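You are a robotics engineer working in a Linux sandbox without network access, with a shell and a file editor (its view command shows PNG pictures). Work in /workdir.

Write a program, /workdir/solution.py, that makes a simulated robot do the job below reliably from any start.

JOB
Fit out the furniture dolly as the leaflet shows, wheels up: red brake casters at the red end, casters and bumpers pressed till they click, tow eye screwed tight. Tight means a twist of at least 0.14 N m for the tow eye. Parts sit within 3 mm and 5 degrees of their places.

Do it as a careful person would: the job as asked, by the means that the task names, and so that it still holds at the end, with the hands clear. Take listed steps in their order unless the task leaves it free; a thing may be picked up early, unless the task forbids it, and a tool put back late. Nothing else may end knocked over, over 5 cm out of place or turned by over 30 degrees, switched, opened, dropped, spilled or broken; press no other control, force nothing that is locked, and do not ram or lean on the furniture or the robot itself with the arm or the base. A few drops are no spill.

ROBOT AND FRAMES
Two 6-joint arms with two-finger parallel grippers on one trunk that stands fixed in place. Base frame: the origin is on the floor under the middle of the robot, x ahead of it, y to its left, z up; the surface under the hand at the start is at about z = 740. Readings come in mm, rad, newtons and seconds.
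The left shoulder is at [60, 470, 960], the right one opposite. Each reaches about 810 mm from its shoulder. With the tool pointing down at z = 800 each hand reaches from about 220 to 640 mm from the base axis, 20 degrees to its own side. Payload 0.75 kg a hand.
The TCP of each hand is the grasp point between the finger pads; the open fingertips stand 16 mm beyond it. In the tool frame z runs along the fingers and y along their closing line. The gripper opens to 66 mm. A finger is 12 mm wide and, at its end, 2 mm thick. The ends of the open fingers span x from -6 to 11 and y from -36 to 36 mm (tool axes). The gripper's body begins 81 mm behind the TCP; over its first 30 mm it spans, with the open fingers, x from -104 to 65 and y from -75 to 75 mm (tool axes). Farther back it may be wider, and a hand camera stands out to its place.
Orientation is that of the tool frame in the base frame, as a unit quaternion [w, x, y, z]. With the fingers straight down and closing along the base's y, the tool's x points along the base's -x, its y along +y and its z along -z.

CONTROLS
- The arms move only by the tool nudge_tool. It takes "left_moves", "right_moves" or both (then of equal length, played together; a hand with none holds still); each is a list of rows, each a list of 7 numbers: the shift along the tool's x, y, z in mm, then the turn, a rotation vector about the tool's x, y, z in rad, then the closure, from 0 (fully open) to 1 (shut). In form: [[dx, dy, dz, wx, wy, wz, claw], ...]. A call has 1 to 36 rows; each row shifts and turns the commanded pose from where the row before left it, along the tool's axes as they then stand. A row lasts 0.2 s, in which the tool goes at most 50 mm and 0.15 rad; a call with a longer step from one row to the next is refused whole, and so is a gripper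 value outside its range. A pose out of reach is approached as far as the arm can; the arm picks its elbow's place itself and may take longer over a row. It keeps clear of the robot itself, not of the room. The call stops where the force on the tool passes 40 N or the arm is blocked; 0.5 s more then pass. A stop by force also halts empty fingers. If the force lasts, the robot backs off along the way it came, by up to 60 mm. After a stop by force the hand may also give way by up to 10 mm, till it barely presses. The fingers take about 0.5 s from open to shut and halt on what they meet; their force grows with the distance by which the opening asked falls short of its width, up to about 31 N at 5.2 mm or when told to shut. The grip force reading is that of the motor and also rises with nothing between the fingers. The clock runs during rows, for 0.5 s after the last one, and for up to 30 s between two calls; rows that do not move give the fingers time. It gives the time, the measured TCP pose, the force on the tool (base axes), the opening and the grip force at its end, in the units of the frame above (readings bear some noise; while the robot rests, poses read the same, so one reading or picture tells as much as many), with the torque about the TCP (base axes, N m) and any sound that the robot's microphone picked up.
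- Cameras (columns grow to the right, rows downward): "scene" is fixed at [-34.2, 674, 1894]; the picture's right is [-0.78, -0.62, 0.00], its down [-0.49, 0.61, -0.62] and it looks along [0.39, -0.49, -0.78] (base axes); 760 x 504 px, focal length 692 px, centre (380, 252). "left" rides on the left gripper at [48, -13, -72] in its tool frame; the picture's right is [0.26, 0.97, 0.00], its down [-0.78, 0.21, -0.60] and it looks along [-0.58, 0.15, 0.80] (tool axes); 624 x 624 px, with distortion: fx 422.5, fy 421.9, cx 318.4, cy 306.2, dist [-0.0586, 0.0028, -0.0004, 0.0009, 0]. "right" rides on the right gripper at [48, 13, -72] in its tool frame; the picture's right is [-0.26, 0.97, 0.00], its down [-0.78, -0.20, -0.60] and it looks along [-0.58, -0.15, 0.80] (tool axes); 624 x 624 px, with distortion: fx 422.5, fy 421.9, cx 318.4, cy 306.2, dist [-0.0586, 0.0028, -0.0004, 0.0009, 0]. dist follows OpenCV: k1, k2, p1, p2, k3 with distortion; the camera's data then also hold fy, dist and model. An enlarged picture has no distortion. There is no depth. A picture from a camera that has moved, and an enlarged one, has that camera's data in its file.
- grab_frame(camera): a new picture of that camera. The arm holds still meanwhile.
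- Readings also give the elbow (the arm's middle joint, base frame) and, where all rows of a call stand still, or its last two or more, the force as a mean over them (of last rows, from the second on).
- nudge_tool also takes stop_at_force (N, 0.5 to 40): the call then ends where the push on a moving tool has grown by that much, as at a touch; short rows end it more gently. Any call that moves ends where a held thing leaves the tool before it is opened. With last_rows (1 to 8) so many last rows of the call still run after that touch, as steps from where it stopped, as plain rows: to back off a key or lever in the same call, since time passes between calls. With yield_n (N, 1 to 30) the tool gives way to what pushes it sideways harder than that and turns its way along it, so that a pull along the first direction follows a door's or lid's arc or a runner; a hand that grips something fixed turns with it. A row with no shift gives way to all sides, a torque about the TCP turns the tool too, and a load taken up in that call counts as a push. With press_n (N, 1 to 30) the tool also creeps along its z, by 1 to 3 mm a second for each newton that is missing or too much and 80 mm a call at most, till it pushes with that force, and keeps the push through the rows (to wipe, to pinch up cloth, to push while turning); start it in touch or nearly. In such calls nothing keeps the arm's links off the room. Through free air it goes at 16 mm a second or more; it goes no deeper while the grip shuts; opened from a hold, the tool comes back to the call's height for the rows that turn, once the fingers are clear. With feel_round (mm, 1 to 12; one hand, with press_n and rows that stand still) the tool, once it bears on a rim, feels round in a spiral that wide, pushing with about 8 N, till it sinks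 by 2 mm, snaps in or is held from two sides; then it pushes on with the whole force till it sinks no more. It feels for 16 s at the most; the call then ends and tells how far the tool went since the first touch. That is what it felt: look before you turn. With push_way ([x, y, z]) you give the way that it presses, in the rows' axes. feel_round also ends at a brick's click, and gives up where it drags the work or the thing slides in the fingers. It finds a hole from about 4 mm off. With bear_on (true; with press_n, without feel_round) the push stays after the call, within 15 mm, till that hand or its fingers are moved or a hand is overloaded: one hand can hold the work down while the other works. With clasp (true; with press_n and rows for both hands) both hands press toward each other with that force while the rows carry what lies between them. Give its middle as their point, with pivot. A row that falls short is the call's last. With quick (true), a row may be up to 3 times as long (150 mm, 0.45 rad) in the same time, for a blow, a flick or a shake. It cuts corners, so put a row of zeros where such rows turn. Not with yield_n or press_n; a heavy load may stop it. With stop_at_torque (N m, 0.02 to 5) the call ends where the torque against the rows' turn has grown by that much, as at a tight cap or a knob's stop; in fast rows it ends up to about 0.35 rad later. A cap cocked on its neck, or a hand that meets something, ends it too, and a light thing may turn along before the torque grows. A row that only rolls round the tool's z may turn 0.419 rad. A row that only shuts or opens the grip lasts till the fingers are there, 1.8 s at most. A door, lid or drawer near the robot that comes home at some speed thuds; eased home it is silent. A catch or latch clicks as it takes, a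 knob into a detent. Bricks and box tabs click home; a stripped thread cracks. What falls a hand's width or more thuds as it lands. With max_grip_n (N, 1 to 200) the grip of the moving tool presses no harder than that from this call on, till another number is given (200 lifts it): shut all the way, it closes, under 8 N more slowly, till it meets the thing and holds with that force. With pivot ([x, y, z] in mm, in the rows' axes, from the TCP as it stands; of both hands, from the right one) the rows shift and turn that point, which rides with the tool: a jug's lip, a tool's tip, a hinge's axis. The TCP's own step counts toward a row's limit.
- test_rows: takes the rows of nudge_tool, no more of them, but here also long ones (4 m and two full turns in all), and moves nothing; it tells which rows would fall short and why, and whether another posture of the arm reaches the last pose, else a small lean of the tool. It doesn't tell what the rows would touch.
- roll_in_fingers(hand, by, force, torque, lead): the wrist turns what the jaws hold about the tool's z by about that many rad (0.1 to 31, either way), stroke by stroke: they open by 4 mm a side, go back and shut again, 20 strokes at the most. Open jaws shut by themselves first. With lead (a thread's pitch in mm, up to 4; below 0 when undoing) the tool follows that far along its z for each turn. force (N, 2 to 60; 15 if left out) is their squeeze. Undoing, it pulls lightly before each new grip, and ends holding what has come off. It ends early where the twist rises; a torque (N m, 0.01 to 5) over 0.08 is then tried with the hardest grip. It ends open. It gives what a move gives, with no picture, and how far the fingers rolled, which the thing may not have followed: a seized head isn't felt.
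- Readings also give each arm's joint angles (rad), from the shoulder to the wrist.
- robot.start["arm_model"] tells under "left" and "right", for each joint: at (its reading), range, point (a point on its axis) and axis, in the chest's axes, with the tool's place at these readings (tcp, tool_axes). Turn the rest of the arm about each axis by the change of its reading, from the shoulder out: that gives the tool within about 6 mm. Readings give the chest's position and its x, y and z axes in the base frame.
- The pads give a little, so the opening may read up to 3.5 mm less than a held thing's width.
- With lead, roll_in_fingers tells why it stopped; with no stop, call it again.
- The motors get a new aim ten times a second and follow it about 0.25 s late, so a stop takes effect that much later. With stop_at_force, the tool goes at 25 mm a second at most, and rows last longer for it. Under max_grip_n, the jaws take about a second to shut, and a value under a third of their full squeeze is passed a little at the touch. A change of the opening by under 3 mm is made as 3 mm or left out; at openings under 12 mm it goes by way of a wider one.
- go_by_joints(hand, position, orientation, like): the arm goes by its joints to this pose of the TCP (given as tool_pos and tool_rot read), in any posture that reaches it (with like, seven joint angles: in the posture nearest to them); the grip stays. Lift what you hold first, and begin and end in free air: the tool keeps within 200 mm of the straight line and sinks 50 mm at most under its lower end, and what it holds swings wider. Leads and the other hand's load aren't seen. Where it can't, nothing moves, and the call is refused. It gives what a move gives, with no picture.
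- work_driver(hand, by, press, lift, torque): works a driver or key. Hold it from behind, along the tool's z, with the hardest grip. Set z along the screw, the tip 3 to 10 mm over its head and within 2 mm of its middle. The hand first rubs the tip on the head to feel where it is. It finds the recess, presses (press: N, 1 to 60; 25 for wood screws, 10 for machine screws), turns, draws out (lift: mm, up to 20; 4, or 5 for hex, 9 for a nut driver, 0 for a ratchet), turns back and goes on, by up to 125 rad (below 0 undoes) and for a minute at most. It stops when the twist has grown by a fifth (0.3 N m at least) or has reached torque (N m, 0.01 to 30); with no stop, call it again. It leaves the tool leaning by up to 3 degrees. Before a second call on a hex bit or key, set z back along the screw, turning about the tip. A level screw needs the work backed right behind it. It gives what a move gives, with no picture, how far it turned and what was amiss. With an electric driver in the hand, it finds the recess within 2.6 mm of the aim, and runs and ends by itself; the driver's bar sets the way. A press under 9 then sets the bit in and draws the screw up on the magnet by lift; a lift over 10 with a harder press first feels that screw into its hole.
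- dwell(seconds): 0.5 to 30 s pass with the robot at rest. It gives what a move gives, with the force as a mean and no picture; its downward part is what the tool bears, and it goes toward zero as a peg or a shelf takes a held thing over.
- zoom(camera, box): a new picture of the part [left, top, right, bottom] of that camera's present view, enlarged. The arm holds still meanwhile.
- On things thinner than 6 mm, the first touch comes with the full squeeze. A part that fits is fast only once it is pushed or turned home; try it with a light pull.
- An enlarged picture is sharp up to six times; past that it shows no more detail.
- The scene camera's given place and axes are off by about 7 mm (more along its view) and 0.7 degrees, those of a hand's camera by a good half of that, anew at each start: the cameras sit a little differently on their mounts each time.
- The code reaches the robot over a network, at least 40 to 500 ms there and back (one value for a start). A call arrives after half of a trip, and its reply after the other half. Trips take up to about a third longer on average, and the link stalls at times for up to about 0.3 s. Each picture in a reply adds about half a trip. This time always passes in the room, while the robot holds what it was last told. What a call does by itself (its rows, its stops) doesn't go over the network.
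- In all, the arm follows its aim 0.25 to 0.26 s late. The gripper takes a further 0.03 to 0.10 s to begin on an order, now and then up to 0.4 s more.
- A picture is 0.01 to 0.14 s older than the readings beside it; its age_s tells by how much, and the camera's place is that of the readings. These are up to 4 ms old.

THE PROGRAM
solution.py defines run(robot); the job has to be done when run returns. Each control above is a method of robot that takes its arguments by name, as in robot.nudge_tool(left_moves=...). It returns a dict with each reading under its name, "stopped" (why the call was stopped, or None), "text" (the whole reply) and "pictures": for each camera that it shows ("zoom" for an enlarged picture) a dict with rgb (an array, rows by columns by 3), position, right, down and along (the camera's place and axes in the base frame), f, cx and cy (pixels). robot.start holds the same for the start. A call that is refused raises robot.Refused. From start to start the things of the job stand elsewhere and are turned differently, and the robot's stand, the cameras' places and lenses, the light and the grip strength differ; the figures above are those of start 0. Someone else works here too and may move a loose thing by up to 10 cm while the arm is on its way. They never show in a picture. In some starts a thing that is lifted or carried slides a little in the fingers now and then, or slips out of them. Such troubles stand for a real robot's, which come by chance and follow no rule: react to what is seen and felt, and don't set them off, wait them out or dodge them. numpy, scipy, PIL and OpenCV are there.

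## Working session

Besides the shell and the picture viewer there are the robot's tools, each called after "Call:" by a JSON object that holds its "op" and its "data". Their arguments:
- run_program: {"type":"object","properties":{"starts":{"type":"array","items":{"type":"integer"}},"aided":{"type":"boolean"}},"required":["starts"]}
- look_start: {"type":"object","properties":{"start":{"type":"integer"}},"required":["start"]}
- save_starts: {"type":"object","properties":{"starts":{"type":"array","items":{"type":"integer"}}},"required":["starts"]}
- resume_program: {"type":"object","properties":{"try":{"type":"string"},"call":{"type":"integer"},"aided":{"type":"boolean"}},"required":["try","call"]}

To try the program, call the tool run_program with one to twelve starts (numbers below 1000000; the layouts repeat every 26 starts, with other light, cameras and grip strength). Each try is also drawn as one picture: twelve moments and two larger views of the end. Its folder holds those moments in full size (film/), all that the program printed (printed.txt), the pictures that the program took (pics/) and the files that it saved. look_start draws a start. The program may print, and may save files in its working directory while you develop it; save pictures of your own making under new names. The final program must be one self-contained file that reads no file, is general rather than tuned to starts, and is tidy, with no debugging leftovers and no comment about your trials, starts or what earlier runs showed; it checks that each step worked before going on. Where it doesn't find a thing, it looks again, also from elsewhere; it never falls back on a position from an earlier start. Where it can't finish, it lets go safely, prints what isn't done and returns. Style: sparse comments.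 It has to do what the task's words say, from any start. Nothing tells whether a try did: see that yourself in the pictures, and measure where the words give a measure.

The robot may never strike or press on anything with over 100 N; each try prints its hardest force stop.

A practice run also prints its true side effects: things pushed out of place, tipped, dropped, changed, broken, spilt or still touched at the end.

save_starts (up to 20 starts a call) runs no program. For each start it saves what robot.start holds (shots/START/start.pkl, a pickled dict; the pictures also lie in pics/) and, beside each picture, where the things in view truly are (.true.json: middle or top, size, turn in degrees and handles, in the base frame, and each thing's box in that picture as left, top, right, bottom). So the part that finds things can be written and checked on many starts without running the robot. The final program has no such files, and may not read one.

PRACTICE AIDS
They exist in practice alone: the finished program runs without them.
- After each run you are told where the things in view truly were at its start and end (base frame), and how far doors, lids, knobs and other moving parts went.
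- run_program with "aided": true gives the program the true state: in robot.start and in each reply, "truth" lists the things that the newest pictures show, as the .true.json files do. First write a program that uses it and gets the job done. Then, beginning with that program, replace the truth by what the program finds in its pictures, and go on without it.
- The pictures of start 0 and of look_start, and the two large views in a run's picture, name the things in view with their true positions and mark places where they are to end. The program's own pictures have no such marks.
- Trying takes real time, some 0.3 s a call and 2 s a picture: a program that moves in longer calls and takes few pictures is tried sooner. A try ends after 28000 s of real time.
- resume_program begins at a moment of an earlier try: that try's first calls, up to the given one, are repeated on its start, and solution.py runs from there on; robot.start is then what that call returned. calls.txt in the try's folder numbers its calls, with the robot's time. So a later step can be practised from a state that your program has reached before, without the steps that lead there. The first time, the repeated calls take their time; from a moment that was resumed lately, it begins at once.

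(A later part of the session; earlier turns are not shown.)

Call:
{"op": "run_program", "data": {"starts": [104,106,108,110,111,133,141], "aided": true}}

```text
start 104: the program ran to its end; ended at 1138 s after 568 calls; force stops 0; side effects: none; picture: runs/022_start104/film.png
truly, at the start (base frame, mm): dolly frame middle [535.0, 15.0, 760.0], turned -1.0 degrees; caster bushing middle [692.0, 365.0, 759.0], turned -130.0 degrees; caster bushing middle [398.0, 342.0, 759.0], turned -112.0 degrees; caster bushing middle [391.0, 171.0, 759.0], turned 13.0 degrees; caster bushing middle [540.0, 183.0, 759.0], turned -171.0 degrees; plain caster middle [455.0, -199.0, 784.0], turned 19.0 degrees; plain caster middle [511.0, -323.0, 756.0], turned 61.0 degrees; brake caster middle [539.0, -170.0, 784.0], turned 19.0 degrees; brake caster middle [562.0, -236.0, 784.0], turned 19.0 degrees; end bumper middle [359.0, 268.0, 753.0], turned -73.0 degrees; end bumper middle [348.0, -181.0, 753.0], turned 22.0 degrees; tow eye middle [579.0, 283.0, 789.0], turned -88.0 degrees; caster wheel middle [466.0, -195.0, 817.0], turned to -0.0 degrees (shut 0.0, open 360.0); caster wheel middle [541.0, -170.0, 817.0], turned to 0.0 degrees (shut 0.0, open 360.0); bushing block middle [524.0, 282.0, 757.0], turned -88.0 degrees; caster wheel middle [564.0, -236.0, 817.0], turned to 0.0 degrees (shut 0.0, open 360.0)
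truly, at the end (base frame, mm): dolly frame middle [412.0, -47.0, 760.0], turned 12.0 degrees; caster bushing middle [273.0, 8.0, 772.0], turned 78.0 degrees; caster bushing middle [518.0, 59.0, 772.0], turned 50.0 degrees; caster bushing middle [552.0, -102.0, 772.0], turned 123.0 degrees; caster bushing middle [307.0, -153.0, 772.0], turned -178.0 degrees; plain caster middle [273.0, 10.0, 801.0], turned 85.0 degrees; plain caster middle [308.0, -156.0, 801.0], turned -62.0 degrees; brake caster middle [524.0, 70.0, 801.0], turned 58.0 degrees; brake caster middle [561.0, -95.0, 801.0], turned 35.0 degrees; end bumper middle [264.0, -78.0, 775.0], turned 12.0 degrees; end bumper middle [561.0, -16.0, 775.0], turned -168.0 degrees; tow eye middle [430.0, -128.0, 796.0], turned -54.0 degrees; worn brake middle [380.0, -525.0, 756.0], turned 90.0 degrees; tension knob middle [380.0, -620.0, 752.0], turned 90.0 degrees; caster wheel middle [314.0, -166.0, 834.0], turned to 4.8 degrees (shut 0.0, open 360.0); scrap tray middle [530.0, -422.0, 754.0], turned -90.0 degrees
truly, parts that move: caster wheel turns from 0 (shut) to 360 (open) degrees: -0 at the start, -0 to -0 on the way, -0 at the end; caster wheel turns from 0 (shut) to 360 (open) degrees: 0 at the start, 0 to 0 on the way, -0 at the end; caster wheel turns from 0 (shut) to 360 (open) degrees: 0 at the start, 0 to 0 on the way, -0 at the end; caster wheel turns from 0 (shut) to 360 (open) degrees: -0 at the start, -0 to 4.8 on the way, 4.8 at the end; caster wheel turns from 0 (shut) to 360 (open) degrees: 0 at the start, 0 to 0 on the way, 0 at the end; caster wheel turns from 0 (shut) to 360 (open) degrees: -0 at the start, -0 to -0 on the way, -0 at the end; caster wheel turns from 0 (shut) to 360 (open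) degrees: 0 at the start, 0 to 0 on the way, 0 at the end; caster wheel turns from 0 (shut) to 360 (open) degrees: -0 at the start, -0 to -0 on the way, -0 at the end
The dolly is fitted out.

start 106: the program ran to its end; ended at 1125 s after 496 calls; force stops 0; side effects: none; picture: runs/022_start106/film.png
truly, at the start (base frame, mm): dolly frame middle [422.0, 87.0, 760.0], turned -177.0 degrees; caster bushing middle [436.0, 366.0, 759.0], turned -158.0 degrees; caster bushing middle [648.0, 304.0, 759.0], turned -112.0 degrees; caster bushing middle [649.0, 239.0, 759.0], turned 66.0 degrees; caster bushing middle [384.0, -74.0, 759.0], turned 34.0 degrees; plain caster middle [414.0, -226.0, 784.0], turned 6.0 degrees; plain caster middle [422.0, -296.0, 784.0], turned 6.0 degrees; brake caster middle [525.0, -119.0, 754.0], turned 28.0 degrees; brake caster middle [546.0, -297.0, 755.0], turned 109.0 degrees; end bumper middle [351.0, 333.0, 753.0], turned 40.0 degrees; end bumper middle [353.0, -138.0, 753.0], turned -93.0 degrees; tow eye middle [545.0, 285.0, 789.0], turned -90.0 degrees; bushing block middle [490.0, 285.0, 757.0], turned -90.0 degrees; caster wheel middle [425.0, -225.0, 817.0], turned to 0.0 degrees (shut 0.0, open 360.0); caster wheel middle [433.0, -295.0, 817.0], turned to -0.0 degrees (shut 0.0, open 360.0); caster block middle [455.0, -257.0, 757.0], turned -84.0 degrees
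truly, at the end (base frame, mm): dolly frame middle [422.0, 89.0, 760.0], turned -177.0 degrees; caster bushing middle [551.0, 12.0, 772.0], turned 73.0 degrees; caster bushing middle [543.0, 177.0, 772.0], turned -122.0 degrees; caster bushing middle [293.0, 166.0, 772.0], turned -110.0 degrees; caster bushing middle [301.0, 1.0, 772.0], turned 46.0 degrees; plain caster middle [552.0, 14.0, 801.0], turned 38.0 degrees; plain caster middle [545.0, 179.0, 801.0], turned 36.0 degrees; brake caster middle [300.0, 155.0, 801.0], turned -57.0 degrees; brake caster middle [307.0, -9.0, 801.0], turned -56.0 degrees; end bumper middle [574.0, 96.0, 775.0], turned -177.0 degrees; end bumper middle [270.0, 82.0, 775.0], turned 2.0 degrees; tow eye middle [418.0, 171.0, 796.0], turned -68.0 degrees; worn brake middle [330.0, -525.0, 756.0], turned 90.0 degrees; tension knob middle [330.0, -620.0, 752.0], turned 90.0 degrees; scrap tray middle [480.0, -422.0, 754.0], turned -90.0 degrees; film dispenser stand middle [455.0, -575.0, 817.0], turned -90.0 degrees
truly, parts that move: caster wheel turns from 0 (shut) to 360 (open) degrees: 0 at the start, 0 to 0 on the way, -0 at the end; caster wheel turns from 0 (shut) to 360 (open) degrees: -0 at the start, -0 to -0 on the way, -0 at the end; caster wheel turns from 0 (shut) to 360 (open) degrees: 0 at the start, 0 to 23.7 on the way, 23.7 at the end; caster wheel turns from 0 (shut) to 360 (open) degrees: -0 at the start, -0.2 to -0 on the way, -0.2 at the end; caster wheel turns from 0 (shut) to 360 (open) degrees: -0 at the start, -0 to -0 on the way, -0 at the end; caster wheel turns from 0 (shut) to 360 (open) degrees: 0 at the start, 0 to 0 on the way, 0 at the end; caster wheel turns from 0 (shut) to 360 (open) degrees: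 -0 at the start, -0 to -0 on the way, -0 at the end; caster wheel turns from 0 (shut) to 360 (open) degrees: -0 at the start, -0 to -0 on the way, -0 at the end
The dolly is fitted out.

start 108: the program ran to its end; ended at 991 s after 513 calls; force stops 0; side effects: none; picture: runs/022_start108/film.png
truly, at the start (base frame, mm): dolly frame middle [555.0, 27.0, 760.0], turned 86.0 degrees; caster bushing middle [360.0, 291.0, 759.0], turned -104.0 degrees; caster bushing middle [367.0, 212.0, 759.0], turned -158.0 degrees; caster bushing middle [308.0, 231.0, 759.0], turned 60.0 degrees; caster bushing middle [548.0, 368.0, 751.0], turned 0.0 degrees; plain caster middle [536.0, -241.0, 784.0], turned 27.0 degrees; plain caster middle [568.0, -303.0, 784.0], turned 27.0 degrees; brake caster middle [616.0, -200.0, 784.0], turned 27.0 degrees; brake caster middle [648.0, -263.0, 784.0], turned 27.0 degrees; end bumper middle [377.0, 111.0, 753.0], turned 25.0 degrees; end bumper middle [361.0, -153.0, 753.0], turned -92.0 degrees; tow eye middle [550.0, 279.0, 789.0], turned -95.0 degrees; bushing block middle [496.0, 284.0, 757.0], turned -95.0 degrees; caster wheel middle [547.0, -236.0, 817.0], turned to -0.0 degrees (shut 0.0, open 360.0); caster wheel middle [618.0, -199.0, 817.0], turned to 0.0 degrees (shut 0.0, open 360.0); caster wheel middle [578.0, -298.0, 817.0], turned to -0.0 degrees (shut 0.0, open 360.0)
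truly, at the end (base frame, mm): dolly frame middle [356.0, -16.0, 760.0], turned 94.0 degrees; caster bushing middle [282.0, -146.0, 772.0], turned 111.0 degrees; caster bushing middle [447.0, -135.0, 772.0], turned -105.0 degrees; caster bushing middle [431.0, 114.0, 772.0], turned -66.0 degrees; caster bushing middle [267.0, 104.0, 772.0], turned 24.0 degrees; plain caster middle [449.0, -135.0, 801.0], turned 21.0 degrees; plain caster middle [284.0, -144.0, 801.0], turned 45.0 degrees; brake caster middle [271.0, 115.0, 801.0], turned 69.0 degrees; brake caster middle [435.0, 125.0, 801.0], turned 69.0 degrees; end bumper middle [347.0, 136.0, 775.0], turned 94.0 degrees; end bumper middle [366.0, -168.0, 775.0], turned -86.0 degrees; tow eye middle [439.0, -11.0, 796.0], turned -77.0 degrees; worn brake middle [330.0, -525.0, 756.0], turned 90.0 degrees; tension knob middle [330.0, -620.0, 752.0], turned 90.0 degrees; scrap tray middle [480.0, -422.0, 754.0], turned -90.0 degrees; film dispenser stand middle [455.0, -575.0, 817.0], turned -90.0 degrees
truly, parts that move: caster wheel turns from 0 (shut) to 360 (open) degrees: -0 at the start, -0 to -0 on the way, -0 at the end; caster wheel turns from 0 (shut) to 360 (open) degrees: 0 at the start, 0 to 0 on the way, 0 at the end; caster wheel turns from 0 (shut) to 360 (open) degrees: -0 at the start, -0 to -0 on the way, -0 at the end; caster wheel turns from 0 (shut) to 360 (open) degrees: -0 at the start, -0 to -0 on the way, -0 at the end; caster wheel turns from 0 (shut) to 360 (open) degrees: 0 at the start, 0 to 0 on the way, 0 at the end; caster wheel turns from 0 (shut) to 360 (open) degrees: -0 at the start, -0 to -0 on the way, -0 at the end; caster wheel turns from 0 (shut) to 360 (open) degrees: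 0 at the start, 0 to 0 on the way, 0 at the end; caster wheel turns from 0 (shut) to 360 (open) degrees: -0 at the start, -0 to -0 on the way, -0 at the end
The dolly is fitted out.

start 110: the program ran to its end; ended at 1189 s after 625 calls; force stops 0; side effects: none; picture: runs/022_start110/film.png
truly, at the start (base frame, mm): dolly frame middle [505.0, 60.0, 760.0], turned -1.0 degrees; caster bushing middle [365.0, 240.0, 759.0], turned 111.0 degrees; caster bushing middle [573.0, 256.0, 759.0], turned 93.0 degrees; caster bushing middle [391.0, 391.0, 759.0], turned 154.0 degrees; caster bushing middle [483.0, 320.0, 764.0], turned 83.0 degrees; plain caster middle [463.0, -142.0, 784.0], turned 23.0 degrees; plain caster middle [490.0, -207.0, 784.0], turned 23.0 degrees; brake caster middle [545.0, -108.0, 784.0], turned 23.0 degrees; brake caster middle [572.0, -172.0, 784.0], turned 23.0 degrees; end bumper middle [449.0, 235.0, 753.0], turned 10.0 degrees; end bumper middle [374.0, -162.0, 753.0], turned -25.0 degrees; tow eye middle [595.0, 385.0, 789.0], turned -90.0 degrees; caster wheel middle [473.0, -138.0, 817.0], turned to -0.0 degrees (shut 0.0, open 360.0); caster wheel middle [547.0, -107.0, 817.0], turned to 0.0 degrees (shut 0.0, open 360.0); caster wheel middle [500.0, -202.0, 817.0], turned to -0.0 degrees (shut 0.0, open 360.0); caster block middle [511.0, -160.0, 757.0], turned -67.0 degrees
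truly, at the end (base frame, mm): dolly frame middle [442.0, 90.0, 760.0], turned -8.0 degrees; caster bushing middle [578.0, 154.0, 772.0], turned -64.0 degrees; caster bushing middle [331.0, 189.0, 772.0], turned -132.0 degrees; caster bushing middle [307.0, 26.0, 772.0], turned -29.0 degrees; caster bushing middle [554.0, -10.0, 772.0], turned 135.0 degrees; plain caster middle [308.0, 28.0, 801.0], turned 64.0 degrees; plain caster middle [332.0, 192.0, 801.0], turned 65.0 degrees; brake caster middle [564.0, -2.0, 801.0], turned 40.0 degrees; brake caster middle [566.0, 153.0, 801.0], turned -175.0 degrees; end bumper middle [292.0, 112.0, 775.0], turned -8.0 degrees; end bumper middle [593.0, 68.0, 775.0], turned -8.0 degrees; tow eye middle [431.0, 9.0, 796.0], turned 97.0 degrees; worn brake middle [380.0, -425.0, 756.0], turned 90.0 degrees; tension knob middle [380.0, -520.0, 752.0], turned 90.0 degrees; caster wheel middle [336.0, 202.0, 834.0], turned to -1.4 degrees (shut 0.0, open 360.0); top hub middle [380.0, -610.0, 756.0], turned 90.0 degrees
truly, parts that move: caster wheel turns from 0 (shut) to 360 (open) degrees: -0 at the start, -0 to -0 on the way, -0 at the end; caster wheel turns from 0 (shut) to 360 (open) degrees: 0 at the start, 0 to 0 on the way, 0 at the end; caster wheel turns from 0 (shut) to 360 (open) degrees: -0 at the start, -0 to -0 on the way, -0 at the end; caster wheel turns from 0 (shut) to 360 (open) degrees: 0 at the start, 0 to 0 on the way, 0 at the end; caster wheel turns from 0 (shut) to 360 (open) degrees: 0 at the start, -1.4 to 0 on the way, -1.4 at the end; caster wheel turns from 0 (shut) to 360 (open) degrees: 0 at the start, 0 to 0 on the way, -0 at the end; caster wheel turns from 0 (shut) to 360 (open) degrees: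 0 at the start, 0 to 0 on the way, 0 at the end; caster wheel turns from 0 (shut) to 360 (open) degrees: 0 at the start, 0 to 0 on the way, 0 at the end
The dolly is fitted out.

start 111: the program ran to its end; ended at 1285 s after 612 calls; force stops 1, the hardest at 40 N; side effects: none; picture: runs/022_start111/film.png
truly, at the start (base frame, mm): dolly frame middle [530.0, 39.0, 760.0], turned 180.0 degrees; caster bushing middle [293.0, 388.0, 759.0], turned -110.0 degrees; caster bushing middle [431.0, 225.0, 759.0], turned -10.0 degrees; caster bushing middle [537.0, 228.0, 759.0], turned 63.0 degrees; caster bushing middle [296.0, 177.0, 759.0], turned -143.0 degrees; plain caster middle [451.0, -139.0, 784.0], turned 4.0 degrees; plain caster middle [466.0, -240.0, 784.0], turned 41.0 degrees; brake caster middle [644.0, -162.0, 754.0], turned -41.0 degrees; brake caster middle [544.0, -253.0, 755.0], turned 71.0 degrees; end bumper middle [338.0, 267.0, 753.0], turned -27.0 degrees; end bumper middle [367.0, -255.0, 753.0], turned 174.0 degrees; tow eye middle [558.0, 317.0, 789.0], turned -92.0 degrees; caster wheel middle [463.0, -138.0, 817.0], turned to -0.0 degrees (shut 0.0, open 360.0); caster wheel middle [475.0, -234.0, 817.0], turned to -0.1 degrees (shut 0.0, open 360.0); bushing block middle [503.0, 319.0, 757.0], turned -92.0 degrees; caster block middle [491.0, -171.0, 757.0], turned -86.0 degrees
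truly, at the end (base frame, mm): dolly frame middle [409.0, 28.0, 760.0], turned -160.0 degrees; caster bushing middle [263.0, 62.0, 772.0], turned -31.0 degrees; caster bushing middle [321.0, -93.0, 772.0], turned 65.0 degrees; brake caster middle [270.0, 71.0, 801.0], turned 54.0 degrees; brake caster middle [326.0, -104.0, 801.0], turned -63.0 degrees; end bumper middle [266.0, -25.0, 775.0], turned -159.0 degrees; tow eye middle [380.0, 105.0, 796.0], turned -79.0 degrees; worn brake middle [330.0, -475.0, 756.0], turned 90.0 degrees; tension knob middle [330.0, -570.0, 752.0], turned 90.0 degrees; film dispenser stand middle [455.0, -525.0, 817.0], turned -90.0 degrees; scrap tray middle [480.0, -372.0, 754.0], turned -90.0 degrees; top hub middle [330.0, -660.0, 756.0], turned 90.0 degrees; bushing block middle [498.0, 320.0, 757.0], turned -91.0 degrees; new brake middle [440.0, -660.0, 756.0], turned 90.0 degrees; caster wheel middle [327.0, -106.0, 834.0], turned to -0.2 degrees (shut 0.0, open 360.0); narrow film roll middle [540.0, -660.0, 790.0], turned 90.0 degrees
truly, parts that move: caster wheel turns from 0 (shut) to 360 (open) degrees: -0 at the start, -0 to -0 on the way, -0 at the end; caster wheel turns from 0 (shut) to 360 (open) degrees: -0.1 at the start, -0.1 to -0.1 on the way, -0.1 at the end; caster wheel turns from 0 (shut) to 360 (open) degrees: -0 at the start, -0.2 to 0.9 on the way, -0.2 at the end; caster wheel turns from 0 (shut) to 360 (open) degrees: -0 at the start, -0 to -0 on the way, -0 at the end; caster wheel turns from 0 (shut) to 360 (open) degrees: 6.7 at the start, 6.7 to 6.7 on the way, 6.7 at the end; caster wheel turns from 0 (shut) to 360 (open) degrees: 0 at the start, 0 to 0 on the way, 0 at the end; caster wheel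 turns from 0 (shut) to 360 (open) degrees: -0.1 at the start, -0.1 to -0.1 on the way, -0.1 at the end; caster wheel turns from 0 (shut) to 360 (open) degrees: 0 at the start, 0 to 0 on the way, 0 at the end
The dolly is fitted out.

start 133: the program ran to its end; ended at 1113 s after 550 calls; force stops 0; side effects: none; picture: runs/022_start133/film.png
truly, at the start (base frame, mm): dolly frame middle [550.0, 127.0, 760.0], turned -83.0 degrees; caster bushing middle [330.0, 296.0, 759.0], turned 49.0 degrees; caster bushing middle [333.0, 104.0, 759.0], turned -39.0 degrees; caster bushing middle [627.0, 438.0, 764.0], turned 91.0 degrees; caster bushing middle [410.0, 350.0, 759.0], turned -2.0 degrees; plain caster middle [504.0, -147.0, 784.0], turned -3.0 degrees; plain caster middle [500.0, -216.0, 784.0], turned -3.0 degrees; brake caster middle [593.0, -151.0, 784.0], turned -3.0 degrees; brake caster middle [590.0, -221.0, 784.0], turned -3.0 degrees; end bumper middle [377.0, 440.0, 753.0], turned -83.0 degrees; end bumper middle [367.0, -114.0, 753.0], turned -95.0 degrees; tow eye middle [600.0, 375.0, 789.0], turned -95.0 degrees; bushing block middle [545.0, 380.0, 757.0], turned -95.0 degrees; caster wheel middle [515.0, -147.0, 817.0], turned to -0.0 degrees (shut 0.0, open 360.0); caster wheel middle [512.0, -217.0, 817.0], turned to -0.0 degrees (shut 0.0, open 360.0); caster wheel middle [595.0, -152.0, 817.0], turned to 0.0 degrees (shut 0.0, open 360.0)
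truly, at the end (base frame, mm): dolly frame middle [425.0, 66.0, 760.0], turned -69.0 degrees; caster bushing middle [458.0, 212.0, 772.0], turned -18.0 degrees; caster bushing middle [303.0, 154.0, 772.0], turned 74.0 degrees; caster bushing middle [392.0, -80.0, 772.0], turned 52.0 degrees; caster bushing middle [547.0, -21.0, 772.0], turned 91.0 degrees; plain caster middle [304.0, 156.0, 801.0], turned 74.0 degrees; brake caster middle [557.0, -16.0, 801.0], turned 26.0 degrees; brake caster middle [403.0, -75.0, 801.0], turned 26.0 degrees; end bumper middle [371.0, 208.0, 775.0], turned -69.0 degrees; end bumper middle [479.0, -76.0, 775.0], turned -69.0 degrees; tow eye middle [348.0, 37.0, 796.0], turned 65.0 degrees; worn brake middle [380.0, -425.0, 756.0], turned 90.0 degrees; tension knob middle [380.0, -520.0, 752.0], turned 90.0 degrees; top hub middle [380.0, -610.0, 756.0], turned 90.0 degrees; caster wheel middle [307.0, 167.0, 834.0], turned to -0.1 degrees (shut 0.0, open 360.0); film dispenser stand middle [505.0, -475.0, 817.0], turned -90.0 degrees
truly, parts that move: caster wheel turns from 0 (shut) to 360 (open) degrees: -0 at the start, -0 to -0 on the way, -0 at the end; caster wheel turns from 0 (shut) to 360 (open) degrees: -0 at the start, -0 to -0 on the way, -0 at the end; caster wheel turns from 0 (shut) to 360 (open) degrees: 0 at the start, 0 to 0 on the way, 0 at the end; caster wheel turns from 0 (shut) to 360 (open) degrees: -0 at the start, -0.7 to -0 on the way, -0.1 at the end; caster wheel turns from 0 (shut) to 360 (open) degrees: 0 at the start, 0 to 0 on the way, 0 at the end; caster wheel turns from 0 (shut) to 360 (open) degrees: -0 at the start, -0 to -0 on the way, -0 at the end; caster wheel turns from 0 (shut) to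 360 (open) degrees: 0 at the start, 0 to 0 on the way, 0 at the end; caster wheel turns from 0 (shut) to 360 (open) degrees: -0 at the start, -0 to -0 on the way, -0 at the end
The dolly is fitted out.

start 141: the program ran to its end; ended at 1206 s after 592 calls; force stops 0; side effects: none; picture: runs/022_start141/film.png
truly, at the start (base frame, mm): dolly frame middle [440.0, 100.0, 760.0], turned -89.0 degrees; caster bushing middle [587.0, 273.0, 759.0], turned 166.0 degrees; caster bushing middle [360.0, 329.0, 759.0], turned -71.0 degrees; caster bushing middle [448.0, 302.0, 759.0], turned 104.0 degrees; caster bushing middle [528.0, 304.0, 759.0], turned -39.0 degrees; plain caster middle [443.0, -105.0, 784.0], turned 0.0 degrees; plain caster middle [348.0, -207.0, 756.0], turned 91.0 degrees; brake caster middle [532.0, -105.0, 784.0], turned 0.0 degrees; brake caster middle [623.0, -246.0, 754.0], turned -41.0 degrees; end bumper middle [351.0, 419.0, 753.0], turned 17.0 degrees; end bumper middle [312.0, -144.0, 753.0], turned -98.0 degrees; tow eye middle [541.0, 408.0, 789.0], turned -89.0 degrees; caster wheel middle [454.0, -105.0, 817.0], turned to -0.0 degrees (shut 0.0, open 360.0); caster wheel middle [534.0, -105.0, 817.0], turned to 0.0 degrees (shut 0.0, open 360.0); caster wheel middle [381.0, -195.0, 753.0], turned to 0.0 degrees (shut 0.0, open 360.0); caster block middle [480.0, -140.0, 757.0], turned -90.0 degrees
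truly, at the end (base frame, mm): dolly frame middle [377.0, 99.0, 760.0], turned -89.0 degrees; caster bushing middle [297.0, -28.0, 772.0], turned 125.0 degrees; caster bushing middle [291.0, 222.0, 772.0], turned -58.0 degrees; caster bushing middle [462.0, -24.0, 772.0], turned -152.0 degrees; caster bushing middle [457.0, 225.0, 772.0], turned -53.0 degrees; plain caster middle [454.0, 224.0, 801.0], turned -136.0 degrees; plain caster middle [292.0, 220.0, 801.0], turned -63.0 degrees; brake caster middle [469.0, -15.0, 801.0], turned 55.0 degrees; brake caster middle [302.0, -39.0, 801.0], turned -64.0 degrees; end bumper middle [373.0, 251.0, 775.0], turned -89.0 degrees; end bumper middle [380.0, -53.0, 775.0], turned 91.0 degrees; tow eye middle [294.0, 96.0, 796.0], turned -89.0 degrees; worn brake middle [330.0, -425.0, 756.0], turned 90.0 degrees; tension knob middle [330.0, -520.0, 752.0], turned 90.0 degrees; top hub middle [330.0, -610.0, 756.0], turned 90.0 degrees; film dispenser stand middle [455.0, -475.0, 817.0], turned -90.0 degrees
truly, parts that move: caster wheel turns from 0 (shut) to 360 (open) degrees: -0 at the start, -0 to -0 on the way, -0 at the end; caster wheel turns from 0 (shut) to 360 (open) degrees: 0 at the start, 0 to 0 on the way, 0 at the end; caster wheel turns from 0 (shut) to 360 (open) degrees: 0 at the start, 0 to 0 on the way, 0 at the end; caster wheel turns from 0 (shut) to 360 (open) degrees: -0 at the start, -0 to -0 on the way, -0 at the end; caster wheel turns from 0 (shut) to 360 (open) degrees: -0 at the start, -0 to 79.9 on the way, 0.4 at the end; caster wheel turns from 0 (shut) to 360 (open) degrees: -0 at the start, -0 to -0 on the way, -0 at the end; caster wheel turns from 0 (shut) to 360 (open) degrees: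 0 at the start, 0 to 0 on the way, 0 at the end; caster wheel turns from 0 (shut) to 360 (open) degrees: -0 at the start, -0 to -0 on the way, -0 at the end
The dolly is fitted out.
```

```bash
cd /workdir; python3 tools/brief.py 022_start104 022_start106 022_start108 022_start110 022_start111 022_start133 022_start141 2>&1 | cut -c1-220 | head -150
```

```text
--- 022_start104
42+23 bumper [-152,0] c0.0 T lg 
65+44 bumper [152,0] cinf T lg slide_frame 
109+26 bumper [152,0] c1.0 T rg 
135+98 eye [0,-82] c1.3 T lg 
233+28 bushing [125,-82] c1.3 T lg 
261+45 bushing [125,82] c0.1 T lr T lg wrig1
306+25 bushing [-125,-82] cinf slide_frame 
331+20 bushing [-125,-82] cinf slide_frame 
351+22 bushing [-125,-82] c0.0 T lg 
373+24 bushing [-125,82] c0.2 T lg 
397+27 plain [-125,82] c1.6 T rg 
424+14 plain [-125,-82] c7.3 T !grasp plain caster was not gripped! 
438+7 plain [-125,-82] c7.9 T !grasp plain caster is not between! 
445+42 plain [-125,-82] c5.8 T rh lg stir1
487+22 brake [125,82] c11.0 slide_frame 
509+28 brake [125,82] c3.1 T rg 
537+31 brake [125,-82] c0.0 T rg 
END cpu 117 rss 441 t=1138
--- 022_start106
42+22 bumper [152,0] c0.1 T rg 
64+27 bumper [-152,0] c3.4 T lg 
91+105 eye [0,-82] c0.4 T lg 
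196+24 bushing [-125,82] c0.7 T lg 
220+25 bushing [-125,-82] c0.0 T lg 
245+23 bushing [125,82] c0.0 T rg 
268+30 bushing [125,-82] c0.1 T lg 
298+56 plain [-125,-82] c8.6 T rh lg stir1
354+29 plain [-125,82] c1.1 T rg 
383+49 brake [125,-82] c10.7 T rh lg 
432+64 brake [125,82] c11.0 T rr T rh lg 
END cpu 131 rss 439 t=1125
--- 022_start108
42+25 bumper [152,0] c0.1 T lg 
67+37 bumper [-152,0] c0.1 T rg stir1
104+56 eye [0,-82] cinf T lg slide_frame 
160+102 eye [0,-82] c1.2 T lg 
262+27 bushing [-125,-82] c0.9 T lg 
289+36 bushing [-125,82] c0.0 T lg 
325+28 bushing [125,-82] c0.0 T lg 
353+17 bushing [125,82] cinf slide_frame 
370+31 bushing [125,82] c0.8 T lg wrig1
401+27 plain [-125,-82] c0.6 T rg 
428+27 plain [-125,82] c0.0 T rg 
455+31 brake [125,-82] c1.5 T rg 
486+27 brake [125,82] c0.0 T rg 
END cpu 81 rss 497 t=991
--- 022_start110
45+24 bumper [-152,0] c0.0 T lg 
69+22 bumper [152,0] cinf slide_frame 
91+47 bumper [152,0] c7.2 T rr T lg 
138+43 eye [0,-82] cinf T lg slide_frame 
181+7 eye [0,-82] c1.1 T !grasp eye is not between the! 
188+113 eye [0,-82] c1.1 T lg 
301+53 bushing [125,-82] c0.3 T lr T lg 
354+22 bushing [125,82] c0.0 T lg 
376+24 bushing [-125,-82] c0.0 T lg 
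400+28 bushing [-125,82] c0.0 T lg 
428+15 plain [-125,82] c4.4 T !grasp plain caster was not gripped! 
443+53 plain [-125,82] c6.6 T rr T rg 
496+21 plain [-125,-82] cinf slide_frame 
517+26 plain [-125,-82] c0.0 T rg 
543+49 brake [125,82] c7.4 T rr T lg 
592+33 brake [125,-82] c0.6 T rg 
END cpu 152 rss 499 t=1189
--- 022_start111
42+26 bumper [152,0] c0.0 T lg 
68+21 bumper [-152,0] cinf slide_frame 
89+62 bumper [-152,0] c6.5 T rr T lr T lg 
151+94 eye [0,-82] c0.4 T lg 
245+26 bushing [-125,82] c1.2 T lg 
271+24 bushing [125,82] c0.0 T lg 
295+22 bushing [-125,-82] c0.0 T lg 
317+24 bushing [125,-82] c0.0 T lg 
341+49 plain [-125,-82] c5.7 T rr T lg 
390+25 plain [-125,82] c2.4 T rg 
415+42 brake [125,-82] c7.4 T rh lg 
457+17 brake [125,82] c5.8 T rh STOP:he held thing left the tool; t !hand_over stopped in row 3 (right hand):! 
474+24 brake scene_views T STOP:he force on the tool passed it !take brake caster has slipped! 
498+71 brake scene_views T rr T rh !hand_over brake caster was not gripped! lay_down 
569+43 brake [125,82] c5.9 T rh lg 
END cpu 161 rss 430 t=1285
--- 022_start133
42+25 bumper [-152,0] c0.4 T lg 
67+27 bumper [152,0] c1.8 T rg 
94+113 eye [0,-82] c0.5 T lg 
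207+20 bushing [125,82] cinf slide_frame 
227+29 bushing [125,82] c1.7 T lg wrig1
256+25 bushing [-125,82] c0.0 T lg 
281+29 bushing [125,-82] c0.0 T lg wrig1
310+30 bushing [-125,-82] c0.0 T lg wrig1
340+71 plain [-125,82] c12.0 T rr T rh lg 
411+18 plain [-125,-82] c10.7 slide_frame 
429+28 plain [-125,-82] c0.6 T rg 
457+65 brake [125,82] c0.9 T rg stir3
522+28 brake [125,-82] c0.0 T rg 
END cpu 127 rss 496 t=1113
--- 022_start141
42+27 bumper [-152,0] c0.5 T lg 
69+18 bumper [152,0] cinf slide_frame 
87+24 bumper [152,0] c0.0 T rg 
111+117 eye [0,-82] c0.4 T lg 
228+47 bushing [125,82] c0.1 T lr T lg 
275+30 bushing [125,-82] c0.0 T lg 
305+25 bushing [-125,82] c0.0 T lg 
330+28 bushing [-125,-82] c0.0 T lg wrig1
358+84 plain [-125,82] c4.1 T rr T lg stir3
442+50 plain [-125,-82] c5.3 T rh lg 
492+28 brake [125,82] c0.0 T rg 
520+21 brake [125,-82] c10.8 T rr T !grasp brake caster is not where! 
541+51 brake scene_views T rh lg 
END cpu 175 rss 500 t=1206
```

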